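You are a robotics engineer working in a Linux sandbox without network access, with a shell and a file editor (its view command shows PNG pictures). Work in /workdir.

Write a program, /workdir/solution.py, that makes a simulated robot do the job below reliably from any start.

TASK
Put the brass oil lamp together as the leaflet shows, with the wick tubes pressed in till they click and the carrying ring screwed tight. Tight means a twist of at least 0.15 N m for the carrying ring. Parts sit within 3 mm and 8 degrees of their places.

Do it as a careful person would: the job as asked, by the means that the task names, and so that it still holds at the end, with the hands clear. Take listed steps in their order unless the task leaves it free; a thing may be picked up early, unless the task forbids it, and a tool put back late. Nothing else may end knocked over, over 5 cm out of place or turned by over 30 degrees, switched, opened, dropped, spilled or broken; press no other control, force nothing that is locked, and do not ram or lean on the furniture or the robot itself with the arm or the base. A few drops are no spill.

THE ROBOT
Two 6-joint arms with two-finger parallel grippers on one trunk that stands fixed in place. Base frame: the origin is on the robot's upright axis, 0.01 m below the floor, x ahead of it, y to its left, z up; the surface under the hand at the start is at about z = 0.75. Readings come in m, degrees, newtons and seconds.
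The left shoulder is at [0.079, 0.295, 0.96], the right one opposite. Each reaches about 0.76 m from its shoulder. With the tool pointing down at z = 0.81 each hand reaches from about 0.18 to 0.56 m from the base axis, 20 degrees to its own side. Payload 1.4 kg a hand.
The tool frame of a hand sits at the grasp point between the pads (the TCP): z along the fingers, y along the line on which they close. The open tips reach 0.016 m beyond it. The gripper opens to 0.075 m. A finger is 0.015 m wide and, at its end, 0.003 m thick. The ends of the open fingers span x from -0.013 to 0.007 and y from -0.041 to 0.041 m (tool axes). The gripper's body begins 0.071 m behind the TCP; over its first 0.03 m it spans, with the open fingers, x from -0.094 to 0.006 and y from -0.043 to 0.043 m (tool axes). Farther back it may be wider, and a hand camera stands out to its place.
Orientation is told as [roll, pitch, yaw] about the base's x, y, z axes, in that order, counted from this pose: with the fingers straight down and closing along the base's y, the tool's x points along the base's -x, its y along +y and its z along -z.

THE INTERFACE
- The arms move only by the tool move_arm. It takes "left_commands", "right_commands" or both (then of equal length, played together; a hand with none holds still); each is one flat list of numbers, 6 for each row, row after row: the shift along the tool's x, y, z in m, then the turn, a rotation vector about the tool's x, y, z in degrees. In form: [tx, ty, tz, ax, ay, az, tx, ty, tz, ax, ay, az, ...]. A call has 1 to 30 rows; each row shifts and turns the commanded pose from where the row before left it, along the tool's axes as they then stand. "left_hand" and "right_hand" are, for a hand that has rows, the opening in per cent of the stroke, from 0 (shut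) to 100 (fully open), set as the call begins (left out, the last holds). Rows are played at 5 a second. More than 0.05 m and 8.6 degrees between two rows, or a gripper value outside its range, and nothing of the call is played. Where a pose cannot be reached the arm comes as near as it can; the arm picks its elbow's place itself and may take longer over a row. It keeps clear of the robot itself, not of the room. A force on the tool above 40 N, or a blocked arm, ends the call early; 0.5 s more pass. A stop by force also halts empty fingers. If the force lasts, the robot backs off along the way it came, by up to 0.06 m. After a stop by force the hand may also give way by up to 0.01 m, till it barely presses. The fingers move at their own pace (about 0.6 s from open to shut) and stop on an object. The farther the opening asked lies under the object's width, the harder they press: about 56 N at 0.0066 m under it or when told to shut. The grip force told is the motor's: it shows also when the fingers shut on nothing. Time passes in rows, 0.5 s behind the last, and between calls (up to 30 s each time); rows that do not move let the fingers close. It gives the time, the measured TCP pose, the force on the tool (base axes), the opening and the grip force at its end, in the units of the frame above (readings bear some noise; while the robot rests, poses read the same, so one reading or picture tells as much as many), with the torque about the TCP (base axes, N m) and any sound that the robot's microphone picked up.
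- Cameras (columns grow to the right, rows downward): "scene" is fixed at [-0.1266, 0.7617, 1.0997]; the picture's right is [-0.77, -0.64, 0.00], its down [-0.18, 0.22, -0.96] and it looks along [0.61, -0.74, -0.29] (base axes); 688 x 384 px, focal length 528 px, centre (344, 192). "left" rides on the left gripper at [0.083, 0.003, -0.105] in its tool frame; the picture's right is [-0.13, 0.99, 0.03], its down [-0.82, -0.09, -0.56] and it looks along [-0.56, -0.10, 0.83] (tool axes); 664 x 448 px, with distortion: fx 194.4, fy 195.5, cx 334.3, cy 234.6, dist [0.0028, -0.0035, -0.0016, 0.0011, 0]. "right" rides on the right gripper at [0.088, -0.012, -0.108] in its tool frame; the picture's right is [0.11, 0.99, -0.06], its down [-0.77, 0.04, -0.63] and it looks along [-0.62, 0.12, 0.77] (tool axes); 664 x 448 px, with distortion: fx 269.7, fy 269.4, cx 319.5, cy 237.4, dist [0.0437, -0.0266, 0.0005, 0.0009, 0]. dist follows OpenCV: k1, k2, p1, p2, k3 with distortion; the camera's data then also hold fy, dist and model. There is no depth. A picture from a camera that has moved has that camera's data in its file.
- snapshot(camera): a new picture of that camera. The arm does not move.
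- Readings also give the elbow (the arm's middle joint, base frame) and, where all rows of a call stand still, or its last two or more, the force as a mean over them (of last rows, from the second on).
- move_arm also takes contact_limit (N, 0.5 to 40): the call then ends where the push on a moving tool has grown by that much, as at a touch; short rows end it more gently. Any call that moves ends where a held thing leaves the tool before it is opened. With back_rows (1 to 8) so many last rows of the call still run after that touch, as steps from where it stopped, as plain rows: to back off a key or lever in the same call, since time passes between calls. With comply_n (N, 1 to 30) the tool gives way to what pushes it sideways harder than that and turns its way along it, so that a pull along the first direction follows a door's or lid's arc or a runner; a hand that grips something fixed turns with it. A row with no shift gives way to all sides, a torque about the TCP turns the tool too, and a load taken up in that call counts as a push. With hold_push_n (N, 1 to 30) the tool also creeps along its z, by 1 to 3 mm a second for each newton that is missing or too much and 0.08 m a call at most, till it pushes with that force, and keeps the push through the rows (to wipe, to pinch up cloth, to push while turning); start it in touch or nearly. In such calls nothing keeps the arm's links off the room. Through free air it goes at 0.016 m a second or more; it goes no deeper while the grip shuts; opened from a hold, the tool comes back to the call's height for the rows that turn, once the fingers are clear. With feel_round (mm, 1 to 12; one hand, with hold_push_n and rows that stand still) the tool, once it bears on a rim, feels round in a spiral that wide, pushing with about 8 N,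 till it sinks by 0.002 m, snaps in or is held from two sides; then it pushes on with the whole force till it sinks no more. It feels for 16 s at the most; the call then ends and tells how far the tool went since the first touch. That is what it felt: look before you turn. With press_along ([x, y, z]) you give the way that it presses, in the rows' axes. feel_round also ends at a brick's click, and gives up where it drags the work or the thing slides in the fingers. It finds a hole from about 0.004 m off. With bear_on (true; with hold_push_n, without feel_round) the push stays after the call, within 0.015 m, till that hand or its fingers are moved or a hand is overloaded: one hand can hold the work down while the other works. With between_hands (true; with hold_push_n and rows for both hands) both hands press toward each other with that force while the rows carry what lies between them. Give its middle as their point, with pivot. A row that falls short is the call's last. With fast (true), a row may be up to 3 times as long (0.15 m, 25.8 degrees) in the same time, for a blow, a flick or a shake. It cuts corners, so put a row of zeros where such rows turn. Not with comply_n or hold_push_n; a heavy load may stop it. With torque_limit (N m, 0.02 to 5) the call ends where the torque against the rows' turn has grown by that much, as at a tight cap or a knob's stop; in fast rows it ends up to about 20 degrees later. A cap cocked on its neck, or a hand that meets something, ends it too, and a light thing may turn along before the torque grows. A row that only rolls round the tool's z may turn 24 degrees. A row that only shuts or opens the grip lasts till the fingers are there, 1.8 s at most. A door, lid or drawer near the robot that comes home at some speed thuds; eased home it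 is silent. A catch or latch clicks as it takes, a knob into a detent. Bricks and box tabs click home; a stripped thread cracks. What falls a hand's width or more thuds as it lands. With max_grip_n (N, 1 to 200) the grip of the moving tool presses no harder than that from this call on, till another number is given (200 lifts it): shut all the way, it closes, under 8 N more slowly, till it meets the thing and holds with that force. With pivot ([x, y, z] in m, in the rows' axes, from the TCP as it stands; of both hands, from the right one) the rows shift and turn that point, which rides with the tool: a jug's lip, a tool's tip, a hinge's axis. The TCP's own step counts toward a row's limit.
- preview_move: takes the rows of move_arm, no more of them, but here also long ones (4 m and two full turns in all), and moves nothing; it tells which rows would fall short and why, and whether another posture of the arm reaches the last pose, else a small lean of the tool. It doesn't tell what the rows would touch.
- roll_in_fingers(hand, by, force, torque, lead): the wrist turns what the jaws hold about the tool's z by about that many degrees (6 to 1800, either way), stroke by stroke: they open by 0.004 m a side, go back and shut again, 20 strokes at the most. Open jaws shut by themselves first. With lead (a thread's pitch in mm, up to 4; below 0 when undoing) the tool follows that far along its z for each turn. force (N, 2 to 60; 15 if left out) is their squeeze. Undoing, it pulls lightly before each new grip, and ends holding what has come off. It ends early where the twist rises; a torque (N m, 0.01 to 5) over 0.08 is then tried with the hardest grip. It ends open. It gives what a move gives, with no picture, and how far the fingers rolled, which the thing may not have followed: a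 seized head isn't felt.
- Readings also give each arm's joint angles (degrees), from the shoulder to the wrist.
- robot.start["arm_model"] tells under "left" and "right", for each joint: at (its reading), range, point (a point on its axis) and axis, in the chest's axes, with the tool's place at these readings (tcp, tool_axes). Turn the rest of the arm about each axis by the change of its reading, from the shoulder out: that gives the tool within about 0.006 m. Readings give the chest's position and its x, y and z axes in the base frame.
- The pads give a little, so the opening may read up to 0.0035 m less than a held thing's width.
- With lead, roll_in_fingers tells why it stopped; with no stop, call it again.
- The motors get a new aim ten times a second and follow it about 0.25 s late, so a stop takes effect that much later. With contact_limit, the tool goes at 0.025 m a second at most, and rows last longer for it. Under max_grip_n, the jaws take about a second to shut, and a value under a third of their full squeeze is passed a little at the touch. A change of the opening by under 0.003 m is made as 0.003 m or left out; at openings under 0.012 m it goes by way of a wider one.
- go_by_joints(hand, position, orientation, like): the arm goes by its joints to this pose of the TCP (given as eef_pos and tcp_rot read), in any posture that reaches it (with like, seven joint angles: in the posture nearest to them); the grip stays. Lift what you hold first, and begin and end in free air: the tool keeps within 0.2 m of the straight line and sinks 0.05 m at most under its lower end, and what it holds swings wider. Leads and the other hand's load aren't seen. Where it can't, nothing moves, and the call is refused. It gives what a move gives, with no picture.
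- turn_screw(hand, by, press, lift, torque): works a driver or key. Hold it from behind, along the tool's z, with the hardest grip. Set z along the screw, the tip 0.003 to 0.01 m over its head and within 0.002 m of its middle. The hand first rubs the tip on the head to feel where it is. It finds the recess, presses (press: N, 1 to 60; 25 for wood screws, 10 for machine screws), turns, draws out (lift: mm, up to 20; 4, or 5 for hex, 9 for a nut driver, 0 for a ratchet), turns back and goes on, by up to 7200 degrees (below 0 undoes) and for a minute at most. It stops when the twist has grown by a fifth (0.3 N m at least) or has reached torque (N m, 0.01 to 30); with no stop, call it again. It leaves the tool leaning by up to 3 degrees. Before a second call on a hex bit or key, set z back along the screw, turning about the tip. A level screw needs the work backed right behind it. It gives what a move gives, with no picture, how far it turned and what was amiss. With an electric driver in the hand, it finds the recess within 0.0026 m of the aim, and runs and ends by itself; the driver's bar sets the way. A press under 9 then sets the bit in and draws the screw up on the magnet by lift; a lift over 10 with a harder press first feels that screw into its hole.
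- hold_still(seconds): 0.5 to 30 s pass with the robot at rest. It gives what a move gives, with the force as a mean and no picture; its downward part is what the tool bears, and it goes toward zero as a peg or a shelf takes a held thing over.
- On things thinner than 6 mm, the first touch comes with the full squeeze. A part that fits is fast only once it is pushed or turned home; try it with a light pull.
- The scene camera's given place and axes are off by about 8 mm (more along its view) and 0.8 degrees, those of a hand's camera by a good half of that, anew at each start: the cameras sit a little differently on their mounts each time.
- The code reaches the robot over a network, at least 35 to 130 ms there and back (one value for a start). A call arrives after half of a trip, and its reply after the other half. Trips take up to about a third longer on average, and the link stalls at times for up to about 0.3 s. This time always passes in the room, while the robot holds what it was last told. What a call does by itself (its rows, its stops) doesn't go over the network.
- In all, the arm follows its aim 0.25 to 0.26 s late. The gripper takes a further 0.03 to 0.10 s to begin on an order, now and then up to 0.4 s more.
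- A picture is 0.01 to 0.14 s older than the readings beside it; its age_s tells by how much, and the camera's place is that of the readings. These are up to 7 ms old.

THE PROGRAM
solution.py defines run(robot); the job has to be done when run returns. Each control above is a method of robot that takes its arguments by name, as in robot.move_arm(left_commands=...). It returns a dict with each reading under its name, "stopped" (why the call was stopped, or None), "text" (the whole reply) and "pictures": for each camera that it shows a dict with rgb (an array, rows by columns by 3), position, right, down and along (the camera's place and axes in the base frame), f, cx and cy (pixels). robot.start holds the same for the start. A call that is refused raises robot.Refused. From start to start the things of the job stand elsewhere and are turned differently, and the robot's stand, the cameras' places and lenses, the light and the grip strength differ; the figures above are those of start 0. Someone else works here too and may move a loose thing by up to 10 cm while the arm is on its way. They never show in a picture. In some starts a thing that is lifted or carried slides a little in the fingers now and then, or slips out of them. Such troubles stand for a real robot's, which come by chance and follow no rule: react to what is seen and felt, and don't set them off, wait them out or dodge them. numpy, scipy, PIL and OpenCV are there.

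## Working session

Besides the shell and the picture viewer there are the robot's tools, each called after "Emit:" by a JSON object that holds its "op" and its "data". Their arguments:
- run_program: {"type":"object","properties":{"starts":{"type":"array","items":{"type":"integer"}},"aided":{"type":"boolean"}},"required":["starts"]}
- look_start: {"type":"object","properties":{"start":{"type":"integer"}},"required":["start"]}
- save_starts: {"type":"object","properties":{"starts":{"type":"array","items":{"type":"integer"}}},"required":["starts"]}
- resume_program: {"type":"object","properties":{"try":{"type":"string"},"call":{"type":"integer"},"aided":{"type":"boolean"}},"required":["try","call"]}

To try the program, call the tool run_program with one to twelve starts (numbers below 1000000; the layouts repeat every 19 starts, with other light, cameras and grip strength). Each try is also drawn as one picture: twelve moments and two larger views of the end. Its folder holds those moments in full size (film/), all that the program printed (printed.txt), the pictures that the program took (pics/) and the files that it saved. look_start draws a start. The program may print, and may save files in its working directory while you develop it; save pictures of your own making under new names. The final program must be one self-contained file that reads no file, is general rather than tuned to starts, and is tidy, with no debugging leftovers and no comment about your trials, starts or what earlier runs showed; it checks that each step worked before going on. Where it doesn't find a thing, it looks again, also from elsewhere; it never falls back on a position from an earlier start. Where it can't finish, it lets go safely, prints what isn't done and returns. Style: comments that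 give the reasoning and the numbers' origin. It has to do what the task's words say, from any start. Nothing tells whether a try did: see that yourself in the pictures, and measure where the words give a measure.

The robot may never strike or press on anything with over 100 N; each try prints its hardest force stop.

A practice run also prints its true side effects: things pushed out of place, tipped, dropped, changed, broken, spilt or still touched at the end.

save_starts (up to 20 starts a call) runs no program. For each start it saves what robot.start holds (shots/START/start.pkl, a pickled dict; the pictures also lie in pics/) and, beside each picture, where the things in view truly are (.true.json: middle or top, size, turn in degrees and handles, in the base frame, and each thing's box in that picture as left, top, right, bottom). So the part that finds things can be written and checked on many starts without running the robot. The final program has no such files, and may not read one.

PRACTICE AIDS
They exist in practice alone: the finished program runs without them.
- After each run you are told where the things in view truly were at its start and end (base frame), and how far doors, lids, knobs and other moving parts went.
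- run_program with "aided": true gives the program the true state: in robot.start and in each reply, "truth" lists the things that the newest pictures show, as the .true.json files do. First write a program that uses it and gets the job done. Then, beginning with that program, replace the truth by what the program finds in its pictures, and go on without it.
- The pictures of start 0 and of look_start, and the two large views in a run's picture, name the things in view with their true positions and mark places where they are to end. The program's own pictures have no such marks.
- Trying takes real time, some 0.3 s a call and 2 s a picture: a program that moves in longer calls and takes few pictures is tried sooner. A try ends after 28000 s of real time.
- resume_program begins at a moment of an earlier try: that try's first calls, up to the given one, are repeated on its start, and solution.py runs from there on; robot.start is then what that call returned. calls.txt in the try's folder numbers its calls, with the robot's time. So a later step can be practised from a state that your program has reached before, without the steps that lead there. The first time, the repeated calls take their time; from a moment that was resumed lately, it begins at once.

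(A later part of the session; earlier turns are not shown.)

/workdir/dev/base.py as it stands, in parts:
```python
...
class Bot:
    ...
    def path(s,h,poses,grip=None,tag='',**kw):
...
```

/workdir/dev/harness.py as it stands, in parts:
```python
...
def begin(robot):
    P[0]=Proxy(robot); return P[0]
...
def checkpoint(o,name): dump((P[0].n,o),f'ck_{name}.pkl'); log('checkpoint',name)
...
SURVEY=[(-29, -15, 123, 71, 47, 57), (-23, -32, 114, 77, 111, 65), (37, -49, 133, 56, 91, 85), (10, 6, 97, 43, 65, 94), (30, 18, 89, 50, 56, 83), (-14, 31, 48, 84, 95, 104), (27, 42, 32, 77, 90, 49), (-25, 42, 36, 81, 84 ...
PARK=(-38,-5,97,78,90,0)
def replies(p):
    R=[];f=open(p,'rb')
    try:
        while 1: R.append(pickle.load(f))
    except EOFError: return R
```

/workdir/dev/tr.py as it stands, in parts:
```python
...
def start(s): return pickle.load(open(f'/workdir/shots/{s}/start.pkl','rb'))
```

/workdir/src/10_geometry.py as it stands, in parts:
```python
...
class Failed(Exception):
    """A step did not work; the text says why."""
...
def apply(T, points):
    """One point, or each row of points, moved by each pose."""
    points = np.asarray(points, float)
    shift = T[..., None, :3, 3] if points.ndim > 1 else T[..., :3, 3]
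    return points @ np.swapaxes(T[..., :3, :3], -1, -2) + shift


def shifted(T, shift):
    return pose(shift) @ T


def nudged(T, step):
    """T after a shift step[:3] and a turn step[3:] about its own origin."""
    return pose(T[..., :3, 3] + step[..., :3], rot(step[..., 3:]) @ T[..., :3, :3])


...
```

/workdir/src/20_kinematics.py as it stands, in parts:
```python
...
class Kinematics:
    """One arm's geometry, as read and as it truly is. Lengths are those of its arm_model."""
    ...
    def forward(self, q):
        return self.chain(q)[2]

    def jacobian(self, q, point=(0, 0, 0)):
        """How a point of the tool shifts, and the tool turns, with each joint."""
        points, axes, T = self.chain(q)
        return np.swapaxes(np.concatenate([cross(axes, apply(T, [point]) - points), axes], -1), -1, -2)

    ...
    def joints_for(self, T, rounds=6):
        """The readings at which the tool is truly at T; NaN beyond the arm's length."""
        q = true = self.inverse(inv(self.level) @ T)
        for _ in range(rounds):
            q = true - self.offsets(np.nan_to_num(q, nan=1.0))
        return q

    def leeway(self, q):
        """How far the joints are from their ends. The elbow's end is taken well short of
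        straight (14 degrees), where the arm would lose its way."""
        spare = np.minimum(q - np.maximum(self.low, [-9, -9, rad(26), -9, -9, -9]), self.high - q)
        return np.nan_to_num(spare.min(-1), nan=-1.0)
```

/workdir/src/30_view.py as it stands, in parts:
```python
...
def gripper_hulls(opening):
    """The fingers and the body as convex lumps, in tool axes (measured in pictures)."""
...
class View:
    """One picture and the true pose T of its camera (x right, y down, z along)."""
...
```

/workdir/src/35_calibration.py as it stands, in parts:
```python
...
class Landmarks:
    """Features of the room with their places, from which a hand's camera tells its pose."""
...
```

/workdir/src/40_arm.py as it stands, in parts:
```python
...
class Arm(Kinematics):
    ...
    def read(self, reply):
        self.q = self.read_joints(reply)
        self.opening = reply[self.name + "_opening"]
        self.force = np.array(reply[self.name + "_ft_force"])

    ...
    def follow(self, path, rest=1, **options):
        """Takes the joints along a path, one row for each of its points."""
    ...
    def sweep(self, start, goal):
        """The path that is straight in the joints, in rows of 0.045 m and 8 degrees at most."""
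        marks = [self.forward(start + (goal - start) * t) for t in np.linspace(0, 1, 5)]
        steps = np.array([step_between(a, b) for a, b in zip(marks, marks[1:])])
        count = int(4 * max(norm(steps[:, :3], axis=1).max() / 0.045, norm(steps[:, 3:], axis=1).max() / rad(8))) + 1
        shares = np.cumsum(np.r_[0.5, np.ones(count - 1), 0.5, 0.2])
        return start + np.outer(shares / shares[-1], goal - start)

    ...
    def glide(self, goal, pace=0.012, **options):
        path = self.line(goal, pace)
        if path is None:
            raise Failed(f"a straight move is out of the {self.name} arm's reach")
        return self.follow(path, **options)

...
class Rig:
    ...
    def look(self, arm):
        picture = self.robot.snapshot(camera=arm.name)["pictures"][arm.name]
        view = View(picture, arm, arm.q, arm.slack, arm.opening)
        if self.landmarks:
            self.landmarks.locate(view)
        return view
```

```bash
cd /workdir && cat src/10_geometry.py src/20_kinematics.py
```

```text
import itertools

import cv2
import numpy as np
from scipy import ndimage, sparse
from scipy.spatial import cKDTree
from scipy.spatial.transform import Rotation

rad, deg, norm = np.radians, np.degrees, np.linalg.norm
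X, Y, Z = np.eye(3)
MM = 0.001


class Failed(Exception):
    """A step did not work; the text says why."""


# ---------------------------------------------------------------- geometry
# A pose is a 4 by 4 matrix. Most helpers also take whole arrays of them.

def unit(v):
    return np.asarray(v, float) / np.maximum(norm(v, axis=-1, keepdims=True), 1e-12)


def cross(a, b):
    """np.cross without its overhead, for the inner loops."""
    return a[..., [1, 2, 0]] * b[..., [2, 0, 1]] - a[..., [2, 0, 1]] * b[..., [1, 2, 0]]


def spin(axis, angle):
    """The turn by an angle about a unit axis, as a pose."""
    K = np.zeros(np.shape(axis)[:-1] + (4, 4))
    K[..., :3, :3] = cross(np.eye(3), np.asarray(axis)[..., None, :])
    angle = np.asarray(angle)[..., None, None]
    return np.eye(4) + np.sin(angle) * K + (1 - np.cos(angle)) * (K @ K)


def rot(vector):
    return spin(unit(vector), norm(vector, axis=-1))[..., :3, :3]


def rotvec(R):
    return Rotation.from_matrix(R).as_rotvec()


def pose(p=(0, 0, 0), R=np.eye(3)):
    T = np.zeros(np.broadcast_shapes(np.shape(p)[:-1], np.shape(R)[:-2]) + (4, 4))
    T[..., :3, :3], T[..., :3, 3], T[..., 3, 3] = R, p, 1
    return T


def inv(T):
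    R = np.swapaxes(T[..., :3, :3], -1, -2)
    return pose(-(R @ T[..., :3, 3:])[..., 0], R)


def apply(T, points):
    """One point, or each row of points, moved by each pose."""
    points = np.asarray(points, float)
    shift = T[..., None, :3, 3] if points.ndim > 1 else T[..., :3, 3]
    return points @ np.swapaxes(T[..., :3, :3], -1, -2) + shift


def shifted(T, shift):
    return pose(shift) @ T


def nudged(T, step):
    """T after a shift step[:3] and a turn step[3:] about its own origin."""
    return pose(T[..., :3, 3] + step[..., :3], rot(step[..., 3:]) @ T[..., :3, :3])


def step_between(A, B):
    """The step with which nudged() takes A to B."""
    return np.r_[B[:3, 3] - A[:3, 3], rotvec(B[:3, :3] @ A[:3, :3].T)]


def turned(T, vector, about):
    return pose(about, rot(vector)) @ pose(-np.asarray(about)) @ T


def swing(a, b):
    """The shortest turn, as a vector, that takes direction a to direction b."""
    axis = np.cross(a, b)
    return unit(axis + 1e-9 * np.cross(a, X + 0.3 * Y)) * np.arctan2(norm(axis), np.dot(a, b))


def heading(angle):
    return np.stack([np.cos(angle), np.sin(angle), 0 * np.asarray(angle)], -1)


def azimuth(v):
    return np.arctan2(v[..., 1], v[..., 0])


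def wrap(angle, period=2 * np.pi):
    return (angle + period / 2) % period - period / 2


def compass(count):
    return np.arange(count) * 2 * np.pi / count


def grid(*ranges):
    """Every combination of the ranges' values, one in each row."""
    return np.stack(np.meshgrid(*ranges, indexing="ij"), -1).reshape(-1, len(ranges)).astype(float)
# -------------------------------------------------------------- kinematics

DOWN = np.diag([-1.0, 1.0, -1.0])   # the tool's axes at orientation [0, 0, 0]
MOVING = [0, 1, 3, 4, 5, 6]         # the third of the seven joints is locked
STROKE = 0.075

# How the true arm differs from its readings: (usual value, spread) in rad, m
# and N m. The calibration finds this robot's own values.
ERRORS = {
    "zero": ([0] * 6, [.005, .006, .006, .06, .05, .06]),                   # each joint's
    "mount": ([0] * 6, [.004] * 3 + [.006] * 3),                            # the camera's
    "flex": ([0, .0007, .0003, .0053, .0125, 0], [0, .0002, .0005, .001, .002, 0]),
    "play": ([.0028, .001, .0005, .0008, .0015, .0012], [.0003] + [.0002] * 5),
    "flop": ([0, .002, 0, .0018, .0007, 0], [0, 0, 0, .0003, .0003, 0]),    # play taken up by weight
    "base": ([0] * 6, [.01] * 3 + [.012] * 3),                              # the whole arm's
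}
ERROR_MEAN, ERROR_SPREAD = (np.array([e[k] for e in ERRORS.values()], float) for k in (0, 1))


def hand_pose(place, toward, lean, roll=0.0):
    """Fingers leaning from straight down toward an azimuth, the camera behind and below."""
    return pose(place) @ spin(Z, toward) @ spin(-Y, lean) @ pose(R=DOWN) @ spin(Z, roll)


class Kinematics:
    """One arm's geometry, as read and as it truly is. Lengths are those of its arm_model."""

    UPPER, FORE, CRANK, WRIST, TOOL, ASIDE = 0.264, 0.245, 0.06, 0.074, 0.1663, 0.044
    FLANGE = np.array([[0, 0, 1.0], [0, 1, 0], [-1, 0, 0]])

    def __init__(self, name, start):
        model = start["arm_model"][name]
        self.name = name
        self.sign = np.sign(model["axis"][0][2])
        self.root = np.r_[model["point"][0][:2], 0] + np.round(start["chest position"], 3)
        self.low, self.high = rad(model["range"])[MOVING].T
        self.errors = ERROR_MEAN.copy()
        self.level = np.eye(4)   # from the calibration's frame to one whose z is square to the table
        self.mount = inv(self.read_pose(start)) @ picture_pose(start["pictures"][name])

    def read_pose(self, reply):
        R = Rotation.from_euler("xyz", reply[self.name + "_tcp_rot"], degrees=True).as_matrix()
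        return pose(reply[self.name + "_eef_pos"], R @ DOWN)

    def read_joints(self, reply):
        """The joint readings (told to 0.1 degrees) sharpened by the tool's (to 0.1 mm)."""
        q = rad(reply[self.name + "_joint angles"])[MOVING]
        weight = 1 / np.repeat([1e-4, 7e-4], 3) ** 2
        J = self.jacobian(q)
        miss = step_between(self.forward(q), self.read_pose(reply))
        return q + np.linalg.solve(J.T * weight @ J + np.eye(6) / 5.5e-4 ** 2, J.T @ (weight * miss))

    def chain(self, q):
        """A point on each joint's axis, these axes, and the tool's pose."""
        s = self.sign
        local = np.array([s * Z, Y, Y, Y, -s * Z, s * X])
        links = spin(local, q - np.array([0, 0, 1, 0, 1, 0]) * np.pi / 2)
        links[..., :3, 3] = [self.root, 0.02 * X, self.UPPER * Z, (self.FORE, 0, self.CRANK), self.WRIST * X, 0 * X]
        for k in range(1, 6):
            links[..., k, :, :] = links[..., k - 1, :, :] @ links[..., k, :, :]
        tool = links[..., 5, :, :] @ pose((self.TOOL, 0, -self.ASIDE), self.FLANGE)
        return links[..., :3, 3], (links[..., :3, :3] @ local[..., None])[..., 0], tool

    def forward(self, q):
        return self.chain(q)[2]

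    def jacobian(self, q, point=(0, 0, 0)):
        """How a point of the tool shifts, and the tool turns, with each joint."""
        points, axes, T = self.chain(q)
        return np.swapaxes(np.concatenate([cross(axes, apply(T, [point]) - points), axes], -1), -1, -2)

    def inverse(self, T):
        """Joint angles (elbow up) of a faultless arm for a pose; NaN beyond its length."""
        s = self.sign
        wrist = apply(T, (-self.ASIDE, 0, -self.TOOL)) - self.root
        turn = azimuth(wrist)
        T = spin(Z, -turn) @ T
        dip, side = np.arctan2(-T[..., 2, 2], T[..., 0, 2]), np.arcsin(np.clip(T[..., 1, 2], -1, 1))
        out = norm(wrist[..., :2], axis=-1) - 0.02 - self.WRIST * np.cos(dip)
        up = wrist[..., 2] + self.WRIST * np.sin(dip)
        fore = np.hypot(self.FORE, self.CRANK)
        c = (out ** 2 + up ** 2 - self.UPPER ** 2 - fore ** 2) / (2 * self.UPPER * fore)
        bend = np.arccos(np.where(np.abs(c) <= 1, c, np.nan))
        q2 = np.arctan2(out, up) - np.arctan2(fore * np.sin(bend), self.UPPER + fore * c)
        q3 = bend + np.arctan2(self.CRANK, self.FORE)
        roll = spin(Z, -side) @ spin(Y, -dip) @ T
        return np.stack([s * turn, q2, q3, dip - q2 - q3 + np.pi / 2, np.pi / 2 - s * side,
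                         s * np.arctan2(roll[..., 2, 1], roll[..., 1, 1])], -1)

    def gravity(self, q):
        """The joints' torques from the links' weights (kg, typical of an arm of this size)."""
        points, axes, T = self.chain(q)
        masses = np.array([1.47, 0.98, 0.47, 0.4, 0.6])
        ends = np.concatenate([points[..., 2:5, :], points[..., 4:, :] + 0.1 * T[..., None, :3, 2]], -2)
        centres = points[..., 1:, :] + np.c_[[.5, .5, .8, .35, .75]] * (ends - points[..., 1:, :])
        levers = cross(axes[..., None, :], centres[..., None, :, :] - points[..., None, :])[..., 2]
        return -9.81 * np.triu(levers, -1) @ masses

    def by_base(self, q):
        """How the whole arm's error shows in the joints: to first order, and 0.14 rad at most."""
        J = self.jacobian(q)
        motion = np.zeros(J.shape) + np.eye(6)
        motion[..., :3, 3:] = cross(self.forward(q)[..., None, :3, 3] - (0.4, 0, 0.9), np.eye(3))
        Jt = np.swapaxes(J, -1, -2)
        effect = np.linalg.solve(Jt @ J + 1e-6 * np.eye(6), Jt @ motion)
        return effect / np.maximum(1, np.abs(effect @ self.errors[5]).max(-1) / 0.14)[..., None, None]

    def offsets(self, q, slack=0.0):
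        """True joint angles less the readings q. slack (-1 to 1) is each gear's place in its play."""
        zero, _, flex, play, flop, base = self.errors
        torque = self.gravity(q)
        return zero + flex * torque + flop * np.tanh(torque / 0.02) - play * slack + self.by_base(q) @ base

    def true_pose(self, q, slack=0.0):
        return self.level @ self.forward(q + self.offsets(q, slack))

    def camera_mount(self):
        return nudged(self.mount, self.errors[1])

    def camera_model(self, q, slack, extra=0.0):
        """The camera's true pose, and its derivatives by the errors and by extra joint offsets."""
        true, mount, torque = q + self.offsets(q, slack) + extra, self.camera_mount(), self.gravity(q)
        tool, J = self.level @ self.forward(true), self.jacobian(true, mount[:3, 3])
        by_errors = np.hstack([J, np.kron(np.eye(2), tool[:3, :3]), J * torque, -J * slack,
                               J * np.tanh(torque / 0.02), J @ self.by_base(q)])
        return tool @ mount, by_errors, J

    def joints_for(self, T, rounds=6):
        """The readings at which the tool is truly at T; NaN beyond the arm's length."""
        q = true = self.inverse(inv(self.level) @ T)
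        for _ in range(rounds):
            q = true - self.offsets(np.nan_to_num(q, nan=1.0))
        return q

    def leeway(self, q):
        """How far the joints are from their ends. The elbow's end is taken well short of
        straight (14 degrees), where the arm would lose its way."""
        spare = np.minimum(q - np.maximum(self.low, [-9, -9, rad(26), -9, -9, -9]), self.high - q)
        return np.nan_to_num(spare.min(-1), nan=-1.0)
```

```bash
cd /workdir && cat src/30_view.py src/35_calibration.py
```

```text
# ---------------------------------------------------------------- pictures

def picture_pose(picture):
    u, _, v = np.linalg.svd(np.array([picture[k] for k in ("right", "down", "along")], float).T)
    return pose(picture["position"], u @ v)


def gripper_hulls(opening):
    """The fingers and the body as convex lumps, in tool axes (measured in pictures)."""
    finger = np.array([[.007, 0, .016], [-.002, 0, .016], [.007, .003, .016], [-.002, .003, .016],
                       [.007, 0, -.075], [-.094, 0, -.075], [.007, .035, -.075], [-.06, .035, -.075]])
    finger[:, 1] += opening / 2
    body = np.array(list(itertools.product((-.094, .006), (-.048, .048), (-.071, -.1))))
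    return [finger, finger * (1, -1, 1), body]


class View:
    """One picture and the true pose T of its camera (x right, y down, z along)."""

    def __init__(self, picture, arm=None, q=None, slack=None, opening=STROKE):
        self.rgb = np.ascontiguousarray(picture["rgb"], np.uint8)
        self.focal = np.array([picture["f"], picture.get("fy", picture["f"])], float)
        self.centre = np.array([picture["cx"], picture["cy"]]) - 0.5   # told from the pixels' corner
        self.dist = np.array(picture.get("dist", np.zeros(5)), float)
        self.size = np.array(self.rgb.shape[1::-1])
        self.arm, self.q, self.slack, self.opening = arm, q, slack, opening
        self.T = arm.camera_model(q, slack)[0] if arm else picture_pose(picture)
        self.bearings = self.descriptors = self.blur = None

    @property
    def place(self):
        return self.T[:3, 3]

    @property
    def tool(self):
        return self.T @ inv(self.arm.camera_mount())

    def pixels(self, local):
        """Pixels of points in the camera's axes. What is behind it lands far outside."""
        n = local[..., :2] / np.maximum(local[..., 2:], 1e-4)
        k1, k2, p1, p2, _ = self.dist
        inner = n / np.maximum(1, norm(n, axis=-1, keepdims=True) / self.corner())
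        x, y = inner[..., 0], inner[..., 1]
        r2 = x * x + y * y
        skew = np.stack([2 * p1 * x * y + p2 * (r2 + 2 * x * x), p1 * (r2 + 2 * y * y) + 2 * p2 * x * y], -1)
        return (n * (1 + k1 * r2 + k2 * r2 * r2)[..., None] + skew) * self.focal + self.centre

    def corner(self):
        """The distortion's formula holds out to the picture's corners only."""
        return 0.55 * np.hypot(*self.size) / self.focal[0]

    def project(self, points):
        return self.pixels((np.asarray(points, float) - self.place) @ self.T[:3, :3])

    def inside(self, pixels, margin=2):
        return np.all((pixels >= margin) & (pixels <= self.size - 1 - margin), -1)

    def local_rays(self, pixels):
        local = np.ones(np.shape(pixels)[:-1] + (3,))
        local[..., :2] = (pixels - self.centre) / self.focal
        for _ in range(8):
            local[..., :2] += (pixels - self.pixels(local)) / self.focal
        return unit(local)

    def rays(self, pixels):
        return self.local_rays(pixels) @ self.T[:3, :3].T

    def at_height(self, pixels, z):
        rays = self.rays(pixels)
        return self.place + rays * (z - self.place[2]) / np.minimum(rays[..., 2:], -1e-3)

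    def own_hand(self, grow):
        """Which pixels the camera's own gripper hides."""
        mask = np.zeros(self.rgb.shape[:2], np.uint8)
        if self.arm:
            for hull in gripper_hulls(self.opening):
                corners = self.pixels(apply(inv(self.arm.camera_mount()), hull))
                cv2.fillConvexPoly(mask, cv2.convexHull(np.int32(corners.round())), 1)
        return cv2.dilate(mask, np.ones((2 * grow + 1,) * 2, np.uint8)) > 0

    def find_features(self):
        sift = cv2.SIFT_create(900, contrastThreshold=0.015, enable_precise_upscale=True)
        points, found = sift.detectAndCompute(self.rgb, np.uint8(~self.own_hand(8)))
        found = np.zeros((0, 128), np.float32) if found is None else found
        self.descriptors = np.sqrt(found / np.maximum(found.sum(1, keepdims=True), 1))
        self.bearings = self.local_rays(np.reshape([p.pt for p in points], (-1, 2)))
        # A feature is placed to a quarter of a pixel plus a twentieth of its size.
        self.blur = np.array([0.25 + 0.05 * p.size for p in points]) / self.focal[0]
# ------------------------------------------------------------- calibration
# The readings are degrees off, but the room stands still: the errors are those
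# with which the same features, seen from many postures, fall on the same spots.

def match_pair(a, b, tolerance, ratio):
    """Indices of features of two views that look alike and whose rays nearly meet."""
    likeness = a.descriptors @ b.descriptors.T
    i, j = np.nonzero(likeness > 0.86)
    ra, rb = a.bearings[i] @ a.T[:3, :3].T, b.bearings[j] @ b.T[:3, :3].T
    line = unit(b.place - a.place)
    na, nb = cross(line, ra), cross(line, rb)
    miss = np.abs((na * rb).sum(1)) / np.sqrt((na ** 2 + nb ** 2).sum(1) / 2)
    parallax = np.arccos(np.clip(rb @ line, -1, 1)) - np.arccos(np.clip(ra @ line, -1, 1))
    keep = (miss < tolerance) & ((na * nb).sum(1) > 0) & (parallax > -tolerance) & ((ra * rb).sum(1) > 0.7)
    i, j = i[keep], j[keep]
    distance = np.sqrt(2 - 2 * np.minimum(likeness[i, j], 1))
    keep = np.ones(len(i), bool)
    for index in (i, j):   # tiles repeat: a match has to beat its rivals on both sides
        best, rival = np.full((2, max(likeness.shape)), 0.55)
        np.minimum.at(best, index, distance)
        np.minimum.at(rival, index, np.where(distance > best[index], distance, 1))
        keep &= distance < ratio * rival[index]
    return i[keep], j[keep]


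def rows_to_sparse(values, columns, width):
    rows = np.repeat(np.arange(len(values)), values.shape[1])
    return sparse.csr_matrix((values.ravel(), (rows, columns.ravel())), shape=(len(values), width))


def sighting_terms(places, axes, points, bearings):
    """Misses of points against their bearings, with derivatives by point and camera pose."""
    offset = points - places
    local = np.einsum("...ab,...a->...b", axes, offset)
    seen = local[:, :2] / local[:, 2:]
    by_local = np.concatenate([np.tile(np.eye(2), (len(seen), 1, 1)), -seen[..., None]], 2)
    by_point = by_local / local[:, 2, None, None] @ np.swapaxes(axes, -1, -2)
    by_pose = np.concatenate([-by_point, cross(by_point, offset[:, None])], 2)
    return seen - bearings[:, :2] / bearings[:, 2:], by_point, by_pose


class Landmarks:
    """Features of the room with their places, from which a hand's camera tells its pose."""

    # What the error model leaves unexplained in each joint (rad).
    LEFT_OVER = np.array([.0013, .0007, .0008, .001, .0011, .001])

    def __init__(self, views, rough):
        self.views = views
        self.arms = list(dict.fromkeys(v.arm for v in views))
        self.extra = np.zeros((len(views), 6))
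        for view in views:
            if view.bearings is None:
                view.find_features()
        self.first = np.cumsum([0] + [len(v.blur) for v in views])
        self.owner = np.repeat(np.arange(len(views)), np.diff(self.first))
        self.bearings = np.vstack([v.bearings for v in views])
        self.blur = np.concatenate([v.blur for v in views])
        if rough:   # two cameras, each up to 6 degrees off
            self.fit_pairs(self.match(0.14, 0.72), np.geomspace(0.08, 0.006, 20))
        pairs = self.match(0.02, 0.8)
        misses = self.fit_pairs(pairs, [0.01, 0.01] + [0.005] * 4)
        self.triangulate(pairs[np.abs(misses) < 0.005])
        self.adjust_bundle()
        self.descriptors = np.vstack([v.descriptors for v in views])[self.feature]

    def poses(self, features):
        T = np.array([v.T for v in self.views])[self.owner[features]]
        return T[:, :3, 3], T[:, :3, :3]

    def rays(self, features):
        places, axes = self.poses(features)
        return places, np.einsum("nab,nb->na", axes, self.bearings[features])

    def match(self, tolerance, ratio):
        pairs = [np.zeros((0, 2), int)]
        for (m, a), (n, b) in itertools.combinations(enumerate(self.views), 2):
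            if 0.02 < norm(a.place - b.place) < 0.45:
                i, j = match_pair(a, b, tolerance, ratio)
                if len(i) >= 6:
                    pairs.append(np.c_[self.first[m] + i, self.first[n] + j])
        pairs = np.vstack(pairs)
        if len(pairs) < 200:
            raise Failed("too few features in the pictures to calibrate the arms")
        return pairs

    def improve(self, hessian, gradient):
        """A Gauss-Newton step on the arms' errors, from the cost's derivatives by the views' poses."""
        count, spread = len(self.views), ERROR_SPREAD.ravel()
        shared = len(spread) * len(self.arms)
        D = np.zeros((count, 6, shared + 6 * count))
        for k, view in enumerate(self.views):
            _, by_errors, J = view.arm.camera_model(view.q, view.slack, self.extra[k])
            at = len(spread) * self.arms.index(view.arm)
            D[k, :, at:at + len(spread)] = by_errors * spread
            D[k, :, shared + 6 * k:shared + 6 * k + 6] = J * self.LEFT_OVER
        D = D.reshape(6 * count, -1)
        now = np.r_[np.ravel([(a.errors - ERROR_MEAN) / np.maximum(ERROR_SPREAD, 1e-9) for a in self.arms]),
                    np.ravel(self.extra / self.LEFT_OVER)]
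        hessian, gradient = D.T @ hessian @ D + np.eye(len(now)), D.T @ gradient + now
        for k, arm in enumerate(self.arms):   # over the work, the fingertips are only some millimetres off
            q = arm.inverse(hand_pose((0.38, arm.root[1] / 2, 0.82), 0, 0))
            camera, by_errors, _ = arm.camera_model(q, 0.0)
            tip = arm.true_pose(q)[:3, 3]
            by_errors[:, 6:12] = 0
            A = (by_errors[:3] + np.cross(by_errors[3:].T, tip - camera[:3, 3]).T) * spread / 0.003
            own = slice(k * len(spread), (k + 1) * len(spread))
            hessian[own, own] += A.T @ A
            gradient[own] += A.T @ (tip - arm.forward(q)[:3, 3]) / 0.003
        step = -np.linalg.solve(hessian, gradient)
        for arm, change in zip(self.arms, step[:shared].reshape((-1,) + ERROR_SPREAD.shape)):
            arm.errors = arm.errors + change * ERROR_SPREAD
        self.extra += step[shared:].reshape(-1, 6) * self.LEFT_OVER
        for view, extra in zip(self.views, self.extra):
            view.T = view.arm.camera_model(view.q, view.slack, extra)[0]
        return D @ step

    def fit_pairs(self, pairs, scales):
        """Makes the rays of matched features meet, heeding ever fewer that miss widely."""
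        columns = (6 * self.owner[pairs][..., None] + np.arange(6)).reshape(-1, 12)
        for scale in scales:
            (pa, a), (pb, b) = self.rays(pairs[:, 0]), self.rays(pairs[:, 1])
            line = pb - pa
            size = np.sqrt((cross(line, a) ** 2 + cross(line, b) ** 2).sum(1, keepdims=True) / 2)
            miss = (cross(a, b) * line).sum(1, keepdims=True) / size
            by_line = cross(a, b) / size - miss * line / (line ** 2).sum(1, keepdims=True)
            weight = 1 / (1 + (miss / scale) ** 2) / scale
            J = np.c_[-by_line, cross(a, cross(b, line)) / size, by_line, cross(b, cross(line, a)) / size]
            J = rows_to_sparse(J * weight, columns, 6 * len(self.views))
            self.improve((J.T @ J).toarray(), J.T @ (miss * weight)[:, 0])
        return miss[:, 0]

    def triangulate(self, pairs):
        links = sparse.csr_matrix((np.ones(len(pairs)), pairs.T), shape=(len(self.owner),) * 2)
        links = (links + links.T).tocsr()
        degree = np.diff(links.indptr)
        places, rays = self.rays(np.arange(len(degree)))
        free, points, tracks = degree > 0, [], []
        for seed in np.argsort(-degree)[:np.sum(degree > 1)]:
            if not free[seed]:
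                continue
            track = links[seed].indices
            track = np.union1d(track, links[track].indices)
            track = track[free[track]]
            across = np.eye(3) - rays[track, :, None] * rays[track, None]
            miss = np.zeros(len(track))
            for _ in range(6):
                weighted = across / (1 + (miss / 0.004) ** 2)[:, None, None]
                point = np.linalg.solve(weighted.sum(0) + 1e-10 * np.eye(3),
                                        np.einsum("nab,nb->a", weighted, places[track]))
                miss = norm(unit(point - places[track]) - rays[track], axis=1)
            track = track[miss < 0.008]
            if len(track) >= 3 and (rays[track] @ rays[track].T).min() < 0.99:
                free[track] = False
                points.append(point)
                tracks.append(track)
        if len(points) < 50:
            raise Failed("too few features in the pictures to calibrate the arms")
        self.points, self.feature = np.array(points), np.concatenate(tracks)
        self.point_of = np.repeat(np.arange(len(tracks)), [len(t) for t in tracks])

    def adjust_bundle(self):
        blur = self.blur[self.feature]
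        pose_columns = np.repeat(6 * self.owner[self.feature, None] + np.arange(6), 2, 0)
        point_columns = np.repeat(3 * self.point_of[:, None] + np.arange(3), 2, 0)
        count = len(self.points)
        for _ in range(6):
            miss, by_point, by_pose = sighting_terms(*self.poses(self.feature), self.points[self.point_of],
                                                     self.bearings[self.feature])
            weight = 1 / np.sqrt(blur ** 2 + (miss ** 2).sum(1) / 2)[:, None]
            by_point, by_pose, miss = by_point * weight[..., None], by_pose * weight[..., None], miss * weight
            A = rows_to_sparse(by_pose.reshape(-1, 6), pose_columns, 6 * len(self.views))
            B = rows_to_sparse(by_point.reshape(-1, 3), point_columns, 3 * count)
            blocks = np.tile(10 * np.eye(3), (count, 1, 1))
            np.add.at(blocks, self.point_of, np.swapaxes(by_point, 1, 2) @ by_point)
            self.doubt = np.linalg.inv(blocks)
            doubt = sparse.bsr_matrix((self.doubt, np.arange(count), np.arange(count + 1)))
            mixed, pull = A.T @ B, B.T @ miss.ravel()
            step = self.improve((A.T @ A - mixed @ doubt @ mixed.T).toarray(),
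                                A.T @ miss.ravel() - mixed @ (doubt @ pull))
            self.points -= (doubt @ (pull + mixed.T @ step)).reshape(-1, 3)

    def locate(self, view):
        """Corrects a new view's pose by the landmarks; returns the correction of each joint."""
        view.find_features()
        expected = unit(apply(inv(view.T), self.points))[self.point_of]
        near = cKDTree(expected).sparse_distance_matrix(cKDTree(view.bearings), 0.025, output_type="ndarray")
        likeness = (self.descriptors[near["i"]] * view.descriptors[near["j"]]).sum(1)
        near = near[np.argsort(-likeness)[:np.sum(likeness > 0.9)]]
        near = near[np.unique(near["j"], return_index=True)[1]]
        index, feature = self.point_of[near["i"]], near["j"]
        extra = np.zeros(6)
        for slackness in (8, 4, 2, 1.5, 1.5, 1.5) if len(index) >= 10 else ():
            T, _, J = view.arm.camera_model(view.q, view.slack, extra)
            miss, by_point, by_pose = sighting_terms(T[:3, 3], T[:3, :3], self.points[index], view.bearings[feature])
            variance = view.blur[feature] ** 2 + np.einsum("nia,nab,nib->n", by_point, self.doubt[index], by_point)
            weight = 1 / np.sqrt(variance) / (1 + (miss ** 2).sum(1) / variance / slackness ** 2)
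            A = (by_pose * weight[:, None, None]).reshape(-1, 6) @ J
            prior = 1 / (1.5 * self.LEFT_OVER) ** 2
            extra -= np.linalg.solve(A.T @ A + np.diag(prior), A.T @ (miss * weight[:, None]).ravel() + prior * extra)
        view.T = view.arm.camera_model(view.q, view.slack, extra)[0]
        view.support = len(index)
        return extra
```

```bash
cd /workdir && cat src/40_arm.py dev/harness.py dev/mod.py solution.py
```

```text
# ------------------------------------------------------------------ motion

class Arm(Kinematics):
    """One arm and its hand. Poses are true ones, joint angles are as read.

    A joint is a soft spring with dry friction: it slides only while its aim leads it by
    more than its lag, and sticks otherwise. So joints that are to move get that lead,
    and the others are aimed at where they stand, which leaves them still."""

    STIFFNESS = np.array([80, 80, 80, 10, 10, 10.0])                 # N m / rad
    LAG = np.array([.0075, .005, 0, .011, .0135, .0133])             # rad, unloaded
    LAG_BY_LOAD = np.array([0, .00235, .00325, .006, .010, 0])       # rad / N m
    SAG_BY_LOAD = np.array([0, -.0007, 0, 0, -.014, 0])              # rad / N m
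    # Steps finer than a stick-slip jump are made by taps of one row. A tap moves a joint
    # by TAP_GAIN of what it has beyond the lag and TAP_FLOOR.
    TAP_FLOOR = np.array([.010, .016, .012, .011, .007, .006])
    TAP_GAIN = np.array([.4, .75, 1.0, .42, .4, .4])

    def __init__(self, name, rig):
        super().__init__(name, rig.robot.start)
        self.rig = rig
        self.slack = np.zeros(6)
        self.tap_floor = np.array([self.TAP_FLOOR] * 2)
        self.aim = self.held = None
        self.read(rig.robot.start)

    def read(self, reply):
        self.q = self.read_joints(reply)
        self.opening = reply[self.name + "_opening"]
        self.force = np.array(reply[self.name + "_ft_force"])

    @property
    def tool(self):
        return self.true_pose(self.q, self.slack)

    def friction(self, q):
        """The middle of each joint's sticking band (as a lead of the aim), and its half width."""
        torque, load = self.gravity(q), np.zeros(6)
        if self.held:
            middle = apply(self.forward(q) @ self.held.in_hand, self.held.shape.middle)
            load = -9.81 * self.held.shape.mass * self.jacobian(q, middle)[2]
        return self.SAG_BY_LOAD * torque - load / self.STIFFNESS, self.LAG + self.LAG_BY_LOAD * np.abs(torque + load)

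    def anchor(self):
        """Rows add up and their roundings with them; this sets the aim anew, to where the arm is."""
        aim = self.forward(self.q + self.friction(self.q)[0])
        angles = Rotation.from_matrix(aim[:3, :3] @ DOWN).as_euler("xyz", degrees=True)
        self.rig.call("go_by_joints", hand=self.name, position=aim[:3, 3].tolist(), orientation=angles.tolist())
        self.aim = aim

    def play(self, aims, opening=None, **options):
        """Aims the joints at these angles, one row each."""
        if self.aim is None:
            self.anchor()
        rows = []
        for q in aims:
            start, end = self.aim, self.forward(np.clip(q, self.low + 0.005, self.high - 0.005))
            step = step_between(start, end)
            count = int(max(norm(step[:3]) / 0.049, norm(step[3:]) / rad(8.5))) + 1
            for k in range(count):
                row = inv(self.aim) @ nudged(start, step * (k + 1) / count)
                rows.append(np.r_[row[:3, 3].round(4), deg(rotvec(row[:3, :3])).round(2)])
                self.aim = self.aim @ pose(rows[-1][:3], rot(rad(rows[-1][3:])))
        if opening is not None:
            options[self.name + "_hand"] = float(np.clip(100 * opening / STROKE, 0, 100))
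        for part in np.array_split(rows, -(-len(rows) // 30)):
            reply = self.rig.call("move_arm", **{self.name + "_commands": part.ravel().tolist()}, **options)
            if reply["stopped"]:
                self.aim = None
                raise Failed(f"the {self.name} arm was stopped: {reply['stopped']}")
        return reply

    def follow(self, path, rest=1, **options):
        """Takes the joints along a path, one row for each of its points."""
        path = np.vstack([self.q, path])
        moves = np.ptp(path, axis=0) > 0.003   # less than that is under the least jump
        way, aims = np.zeros(6), []
        for before, q in zip(path, path[1:]):
            way = np.where(np.abs(q - before) > 1e-5, np.sign(q - before), way) * moves
            self.slack = np.clip(self.slack + (q - before) * moves / self.errors[3], -1, 1)
            middle, lag = self.friction(q)
            aims.append(np.where(moves, q, self.q) + middle + way * lag)
        return self.play(aims + aims[-1:] * rest, **options)

    def sweep(self, start, goal):
        """The path that is straight in the joints, in rows of 0.045 m and 8 degrees at most."""
        marks = [self.forward(start + (goal - start) * t) for t in np.linspace(0, 1, 5)]
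        steps = np.array([step_between(a, b) for a, b in zip(marks, marks[1:])])
        count = int(4 * max(norm(steps[:, :3], axis=1).max() / 0.045, norm(steps[:, 3:], axis=1).max() / rad(8))) + 1
        shares = np.cumsum(np.r_[0.5, np.ones(count - 1), 0.5, 0.2])
        return start + np.outer(shares / shares[-1], goal - start)

    def line(self, goal, pace=0.012):
        """The joints' path for a straight move at about pace (m a row); None if out of reach."""
        start = self.true_pose(self.q)
        step = step_between(start, goal)
        count = int(max(norm(step[:3]), 0.2 * norm(step[3:])) / pace) + 2
        path = [self.joints_for(nudged(start, step * (1 - (1 - k / count) ** 1.4)), rad(1)) for k in range(1, count + 1)]
        return None if any(q is None for q in path) else np.array(path)

    def glide(self, goal, pace=0.012, **options):
        path = self.line(goal, pace)
        if path is None:
            raise Failed(f"a straight move is out of the {self.name} arm's reach")
        return self.follow(path, **options)

    def tap(self, steps):
        """Moves joints by a few thousandths of a radian, and learns how hard to tap them."""
        before, way = self.q, np.sign(steps)
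        middle, lag = self.friction(before)
        at = (np.int32(way > 0), np.arange(6))
        wide = np.abs(steps) > 0.014
        rest = before + middle + wide * (steps + way * lag)
        extra = np.abs(steps) / self.TAP_GAIN
        self.play([before + middle, np.where(wide, rest, rest + way * (lag + self.tap_floor[at] + extra)), rest])
        moved = (self.q - before) * way
        lesson = np.where(moved < 4e-4, np.minimum(extra, 0.004), 0.35 * (extra - moved / self.TAP_GAIN))
        self.tap_floor[at] = np.clip(self.tap_floor[at] + lesson * np.abs(way) * ~wide,
                                     self.TAP_FLOOR - 0.02, self.TAP_FLOOR + 0.03)
        self.slack = np.clip(self.slack + way * np.maximum(moved, 0) / self.errors[3], -1, 1)

    def trim(self, point, goal, across, along=0.0015, tries=10):
        """Brings a point of the tool to a goal, within a level and an upright tolerance.

        The wrist's joints have the shortest levers and do the level part, the shoulder
        the upright one. Tells whether it got there."""
        self.tap_floor += 0.5 * (self.TAP_FLOOR - self.tap_floor)   # the lessons hold nearby only
        for attempt in range(tries + 1):
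            place = apply(self.tool, point)
            miss = goal - place
            if norm(miss[:2]) <= across and abs(miss[2]) <= along:
                return True
            J = self.jacobian(self.q + self.errors[0], place)[:3]
            steps = np.zeros(6)
            steps[3:5] = np.linalg.solve(J[:2, 3:5].T @ J[:2, 3:5] + 0.02 ** 2 * np.eye(2), J[:2, 3:5].T @ miss[:2])
            if abs(miss[2] - J[2] @ steps) > 0.8 * along:
                steps[[1, 3, 4]] = np.linalg.solve(J[:, [1, 3, 4]], miss)
            steps[np.abs(steps) * norm(J, axis=0) < 0.5 * min(across, along)] = 0
            if attempt == tries or not steps.any():
                return False
            self.tap(steps * min(1, 0.06 / np.abs(steps).max()))


class Rig:
    """The robot: both arms, their cameras and the microphone."""

    def __init__(self, robot):
        self.robot = robot
        self.arms = [Arm(name, self) for name in ("left", "right")]
        self.landmarks = None
        self.heard = ""

    def call(self, control, **arguments):
        reply = getattr(self.robot, control)(**arguments)
        for arm in self.arms:
            arm.read(reply)
        return reply

    def other(self, arm):
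        return self.arms[arm is self.arms[0]]

    def look(self, arm):
        picture = self.robot.snapshot(camera=arm.name)["pictures"][arm.name]
        view = View(picture, arm, arm.q, arm.slack, arm.opening)
        if self.landmarks:
            self.landmarks.locate(view)
        return view
import mod; from sol import *; import sol, pickle, time, traceback, os
class Proxy:
    def __init__(s,robot,n=0): s._r=robot; s.n=n; s.start=robot.start; s.Refused=robot.Refused; s.last=robot.start; s.truth=robot.start.get('truth'); s.f=open('replies.pkl','ab')
    def __getattr__(s,name):
        f=getattr(s._r,name)
        def g(**k):
            r=f(**k); s.n+=1
            if 'left_eef_pos' in r: s.last=r
            if r.get('truth'): s.truth=r['truth']
            pickle.dump((s.n,name,k,{a:b for a,b in r.items() if a!='pictures'}),s.f); s.f.flush()
            odd={a:b for a,b in r.items() if not a.startswith(('left_','right_','chest','time_s','text','pictures','truth','arm_model','taken','left joints allow','right joints allow')) and b is not None}
            if odd: log('   ',name,odd)
            return r
        return g
P=[None]
def log(*a):
    p=P[0]
    with open('log.txt','a') as f: print('%d %.0fs'%(p.n,p.last['time_s']) if p else '',*a,file=f)
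sol.log=log
def begin(robot):
    P[0]=Proxy(robot); return P[0]
class Pick(pickle.Pickler):
    def persistent_id(s,o): return 'robot' if isinstance(o,Proxy) else None
class Unpick(pickle.Unpickler):
    def persistent_load(s,i): return P[0]
def dump(o,name):
    with open(name,'wb') as f: Pick(f).dump(o)
def load(name): return Unpick(open(name,'rb')).load()
def checkpoint(o,name): dump((P[0].n,o),f'ck_{name}.pkl'); log('checkpoint',name)
def resume(robot,path):
    begin(robot); n,o=load('/workdir/runs/'+path); P[0].n=n; return o
SURVEY=[(-29, -15, 123, 71, 47, 57), (-23, -32, 114, 77, 111, 65), (37, -49, 133, 56, 91, 85), (10, 6, 97, 43, 65, 94), (30, 18, 89, 50, 56, 83), (-14, 31, 48, 84, 95, 104), (27, 42, 32, 77, 90, 49), (-25, 42, 36, 81, 84, -71), (45, 49, 35, 80, 131, -74), (41, 41, 40, 82, 91, -69), (67, -7, 114, 83, 127, -50), (12, -11, 123, 57, 140, -66), (-4, -1, 107, 56, 130, -57), (2, 6, 101, 40, 109, -90), (-41, -36, 116, 76, 60, -69)]
PARK=(-38,-5,97,78,90,0)
def replies(p):
    R=[];f=open(p,'rb')
    try:
        while 1: R.append(pickle.load(f))
    except EOFError: return R
"""Loads src/*.py into one module, as the built solution would be."""
import glob, sys, types, os
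os.environ.setdefault('OPENBLAS_NUM_THREADS','1')
m=types.ModuleType('sol'); sys.modules['sol']=m
for f in sorted(glob.glob('/workdir/src/*.py')): exec(compile(open(f).read(),f,'exec'),m.__dict__)
m.np.set_printoptions(precision=4,suppress=True,linewidth=170); m.cv2.setNumThreads(1)
import sys; sys.path.insert(0,'/workdir/dev')
from harness import *
def run(robot):
    rig=resume(robot,'011_start14/ck_cal.pkl'); a=rig.arms[0]; rng=np.random.default_rng(2); Q=[]; V=[]; L=rig.landmarks; rig.landmarks=None
    while len(Q)<70:
        az=rng.uniform(-50,25); r=rng.uniform(.18,.5); z=rng.uniform(1.01,1.15)
        p=np.array([.06+r*np.cos(rad(az)),.3+r*np.sin(rad(az)),z])
        R=rot(Z*rad(az))@rot(-Y*rad(rng.uniform(-15,60)))@rot(X*rad(rng.uniform(-45,45)))@DOWN@rot(Z*rad(rng.uniform(-110,110)))
        q=a.joints_for(pose(p,R),rad(4))
        if q is not None and (R@(-.6,0,.8))@unit(np.array([.8,.2,.85])-p)>.6: Q.append(q)
    while Q:
        q=Q.pop(int(np.argmin([norm((a.q-x)*[2,2,2,1,1,1]) for x in Q]))); a.follow(a.sweep(a.q,q),rest=3); V.append(rig.look(a))
    for k in (5,6,7): a.follow(a.sweep(a.q,rad(SURVEY[k])),rest=3); V.append(rig.look(a))
    dump((L,V),'more.pkl')
```

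View /workdir/start0/pics/000_scene.png

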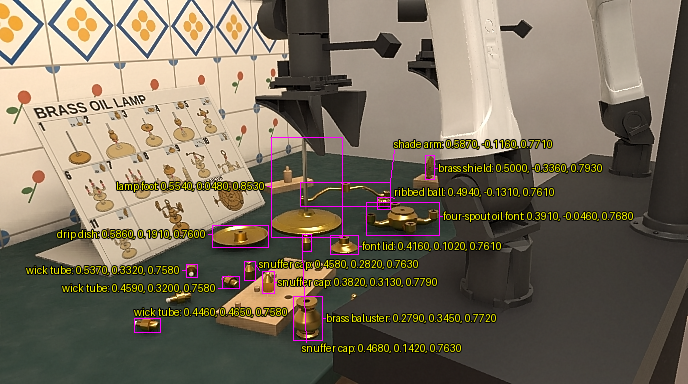

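```bash
cd /workdir && cat dev/tr.py dev/sheet.py dev/ld.py dev/t_cal10.py; ls runs; cat shots/0/*.true.json 2>/dev/null | head -c 2500; ls shots/0 shots/0/pics
```

```text
import json,pickle,numpy as np
def truth(s):
    T={}
    for c in ('scene','left','right'):
        for t in json.load(open(f'/workdir/shots/{s}/pics/000_{c}.true.json'))['things']:
            T[(t['name'],tuple(t.get('centre',t.get('top',[]))))]=t
    return list(T.values())
def start(s): return pickle.load(open(f'/workdir/shots/{s}/start.pkl','rb'))
import cv2,sys,numpy as np
def sheet(ims,cols,out,scale=1,labels=None):
    h=max(i.shape[0] for i in ims); w=max(i.shape[1] for i in ims)
    rows=(len(ims)+cols-1)//cols
    S=np.zeros((rows*h,cols*w,3),np.uint8)
    for k,i in enumerate(ims):
        S[k//cols*h:k//cols*h+i.shape[0],k%cols*w:k%cols*w+i.shape[1]]=i
    if scale!=1: S=cv2.resize(S,None,fx=scale,fy=scale,interpolation=cv2.INTER_CUBIC if scale>1 else cv2.INTER_AREA)
    if labels:
        for k,l in enumerate(labels):
            cv2.putText(S,str(l),(int(k%cols*w*scale)+3,int(k//cols*h*scale)+14),0,0.5,(0,0,255),2)
    cv2.imwrite(out,S)
from base import *
import glob
from sheet import sheet
def RD(run): return glob.glob(f'/workdir/runs/{run:03d}_*')[0] if isinstance(run,int) else f'/workdir/runs/{run[0]:03d}_start{run[1]}'
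def S(run,n):
    d=pickle.load(open(RD(run)+f'/s{n:03d}.pkl','rb')); d['C']=Cam(d['pic']); d['bgr']=d['pic']['rgb'][...,::-1].copy(); return d
def up(i,k): return cv2.resize(i,None,fx=k,fy=k,interpolation=cv2.INTER_CUBIC)
from harness import *; import tr,t_cal
np.set_printoptions(precision=1)
def fresh(V):
    for v in V: v.arm.errors=ERROR_MEAN.copy(); v.arm.level=np.eye(4)
    for v in V: v.T=v.arm.camera_model(v.q,v.slack)[0]
    return V
if __name__=='__main__':
  for s in (0,3,17,14,'5_0','5_2','5_13'):
    if s==14: L,more=load('../runs/012_start14/more.pkl'); V=L.views
    elif isinstance(s,int): V=load(f'../runs/011_start{s}/ck_cal.pkl')[1].landmarks.views
    else: V=t_cal.views5(int(s[2:]))[1][::2]
    t=time.time(); L=Landmarks(fresh(V),True); print(s,len(L.feature),(L.extra.std(0)*1e3).round(2).tolist(),time.time()-t)
    for a in L.arms:
        q=a.inverse(hand_pose((.38,-.15*a.sign,.82),0,0))
        print('  ',' | '.join(' '.join('%.1f'%x for x in r) for r in a.errors[[0,1,5]]*1e3),(a.true_pose(q)-a.forward(q))[:3,3]*1e3)
    if s==14:
        E=[]
        for v in more: v.T=v.arm.camera_model(v.q,v.slack)[0]; T=v.tool; L.locate(v); E.append(step_between(T,v.tool)*1e3)
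        print('held out',np.sqrt(np.mean(np.square(E),0)))
002_start1
003_start0
004_start0
005_start0
005_start13
005_start2
006_start0
007_start0
008_start0
008_start2
009_start0
009_start2
010_start2
011_start0
011_start14
011_start17
011_start3
012_start14
shots/0:
pics
start.pkl

shots/0/pics:
000_left.json
000_left.png
000_left.true.json
000_right.json
000_right.png
000_right.true.json
000_scene.json
000_scene.png
000_scene.true.json
```

```bash
cd /workdir && python - <<'E'
import re
p='src/40_arm.py'; s=open(p).read()
s=s.replace("""            middle = apply(self.forward(q) @ self.held.in_hand, self.held.shape.middle)
""","""            middle = apply(self.held.in_hand, self.held.shape.middle)
""")
s=s.replace("""            if reply["stopped"]:
                self.aim = None
                raise Failed(f"the {self.name} arm was stopped: {reply['stopped']}")
""","""            if reply["stopped"] or "out of reach" in reply["text"]:
                self.aim = None
                raise Failed(f"the {self.name} arm was stopped: {reply['stopped'] or 'out of reach'}")
""")
s=s.replace("""        path = [self.joints_for(nudged(start, step * (1 - (1 - k / count) ** 1.4)), rad(1)) for k in range(1, count + 1)]
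        return None if any(q is None for q in path) else np.array(path)
""","""        path = self.joints_for(nudged(start, np.outer(1 - np.linspace(1, 0, count + 1)[1:] ** 1.4, step)))
        return path if self.leeway(path).min() > rad(1) else None
""")
s=s.replace("""            place = apply(self.tool, point)
            miss = goal - place
""","""            miss = goal - apply(self.tool, point)
""")
s=s.replace("self.jacobian(self.q + self.errors[0], place)[:3]","self.jacobian(self.q + self.errors[0], point)[:3]")
open(p,'w').write(s)
p='dev/harness.py'; s=open(p).read()
s=re.sub(r"SURVEY=.*\n","SURVEY=[(-22,-21,106,81,73,3),(-26,35,51,65,64,-72),(-11,33,54,78,95,-74),(29,38,51,84,123,-62),(41,30,50,78,89,-57),(15,19,84,76,124,-80),(-8,-9,122,14,113,-93),(27,7,97,62,133,-46),(59,-1,116,23,136,-60),(65,-25,110,81,123,52),(33,31,57,71,72,88),(48,19,74,83,124,92),(9,-1,115,19,62,96),(-2,-8,119,45,48,79),(-34,21,76,83,55,37)]\n",s)
open(p,'w').write(s)
E
cd dev && python - <<'E'
from harness import *; import tr
st=tr.start(0); k=Kinematics('left',st)
Q=rad([PARK]+SURVEY+[PARK])
H=np.vstack(gripper_hulls(.075)+[[[.088,0,-.1]]])
for a,b in zip(Q,Q[1:]):
    T=k.forward(a+np.outer(np.linspace(0,1,30),b-a)); p=apply(T,H)
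    Tb=k.forward(b); c=Tb@k.mount
    print(deg(b).round(),'minz %.3f'%p[...,2].min(),'maxx %.3f miny %.3f'%(p[...,0].max(),p[...,1].min()),Tb[:3,3].round(2),c[:3,3].round(2),c[:3,2].round(2))
print(replies('../runs/011_start0/replies.pkl')[3][3]['text'])
E
```

```text
[-22. -21. 106.  81.  73.   3.] minz 1.013 maxx 0.344 miny 0.266 [0.24 0.32 1.05] [0.14 0.31 1.13] [ 0.79 -0.01 -0.61]
[-26.  35.  51.  65.  64. -72.] minz 1.005 maxx 0.578 miny 0.266 [0.54 0.49 1.04] [0.45 0.58 1.08] [ 0.66 -0.64 -0.4 ]
[-11.  33.  54.  78.  95. -74.] minz 0.992 maxx 0.578 miny 0.324 [0.5  0.44 1.02] [0.44 0.5  1.12] [ 0.37 -0.43 -0.83]
[ 29.  38.  51.  84. 123. -62.] minz 0.996 maxx 0.580 miny 0.069 [0.5  0.2  1.04] [0.45 0.23 1.16] [ 0.25 -0.14 -0.96]
[ 41.  30.  50.  78.  89. -57.] minz 1.008 maxx 0.542 miny -0.047 [0.42 0.03 1.06] [0.41 0.14 1.14] [ 0.03 -0.74 -0.67]
[ 15.  19.  84.  76. 124. -80.] minz 1.003 maxx 0.506 miny -0.047 [0.44 0.33 1.03] [0.43 0.35 1.16] [ 0.01 -0.01 -1.  ]
[ -8.  -9. 122.  14. 113. -93.] minz 0.993 maxx 0.497 miny 0.195 [0.44 0.46 1.06] [0.34 0.48 1.14] [ 0.72 -0.09 -0.69]
[ 27.   7.  97.  62. 133. -46.] minz 0.996 maxx 0.479 miny 0.138 [0.4  0.28 1.04] [0.32 0.29 1.15] [ 0.57 -0.05 -0.82]
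[ 59.  -1. 116.  23. 136. -60.] minz 0.996 maxx 0.452 miny -0.028 [0.37 0.07 1.04] [0.29 0.16 1.11] [ 0.59 -0.55 -0.58]
[ 65. -25. 110.  81. 123.  52.] minz 0.994 maxx 0.403 miny -0.028 [0.19 0.17 1.05] [0.06 0.18 1.09] [ 0.92 -0.15 -0.37]
[33. 31. 57. 71. 72. 88.] minz 1.021 maxx 0.496 miny -0.071 [ 0.41 -0.04  1.05] [ 0.34 -0.05  1.16] [ 0.53 -0.02 -0.85]
[ 48.  19.  74.  83. 124.  92.] minz 0.991 maxx 0.496 miny -0.071 [0.35 0.06 1.02] [ 0.25 -0.02  1.06] [ 0.76  0.54 -0.36]
[  9.  -1. 115.  19.  62.  96.] minz 0.971 maxx 0.489 miny -0.026 [0.45 0.12 1.05] [0.36 0.11 1.14] [ 0.76 -0.01 -0.65]
[ -2.  -8. 119.  45.  48.  79.] minz 0.997 maxx 0.489 miny 0.104 [0.36 0.17 1.03] [0.29 0.17 1.14] [ 0.59 -0.14 -0.8 ]
[-34.  21.  76.  83.  55.  37.] minz 0.999 maxx 0.467 miny 0.147 [0.4  0.39 1.04] [0.33 0.37 1.15] [ 0.57  0.06 -0.82]
[-38.  -5.  97.  78.  90.   0.] minz 1.003 maxx 0.461 miny 0.359 [0.25 0.45 1.03] [0.17 0.39 1.12] [ 0.61  0.35 -0.72]
time_s: 5.4
left_eef_pos: [0.2494, 0.4517, 1.0301]
left_tcp_rot: [0.4, -10.2, 38.0]
left_ft_force: [3.0, 0.4, 2.6]
left_torque: [-0.03, 0.03, 0.04]
left_opening: 0.075
left_gripper_force: 0.2
left_joint angles: [-38.4, -5.1, 0.0, 97.1, 77.9, 90.3, -0.4]
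left_elbow: [0.0572, 0.298, 1.2232]
right_eef_pos: [0.3065, -0.1256, 0.9939]
right_tcp_rot: [0.8, 0.5, 0.9]
right_ft_force: [-0.3, -0.6, 0.2]
right_torque: [0.03, 0.01, 0.02]
right_opening: 0.075
right_gripper_force: 0.0
right_joint angles: [30.6, 14.9, 0.0, 84.6, 80.5, 89.1, 29.7]
right_elbow: [0.1361, -0.255, 1.2152]
chest position: [-0.0001, -0.0001, 0.9599]
chest axes: [[1.0, 0.0, 0.0], [0.0, 1.0, 0.0], [0.0, 0.0, 1.0]]
```

```bash
cd /workdir && sed -i 's/(9,-1,115,19,62,96)/(9,-3,110,24,62,96)/' dev/harness.py && cat > solution.py <<'E'
import sys; sys.path.insert(0,'/workdir/dev')
from harness import *
def run(robot):
    robot=begin(robot); rig=Rig(robot); V=[]
    for a in rig.arms:
        T=a.tool; a.glide(shifted(T,Z*max(0.005,1.01-T[2,3])),rest=0); a.follow(a.sweep(a.q,rad(PARK)))
    for a in rig.arms:
        for q in SURVEY+[PARK]:
            a.follow(a.sweep(a.q,rad(q)),rest=3); V.append(rig.look(a))
    rig.landmarks=Landmarks(V,True)
    rig.scene=View(robot.snapshot(camera='scene')['pictures']['scene'])
    checkpoint(rig,'cal')
E
```

```text
(no output)
```

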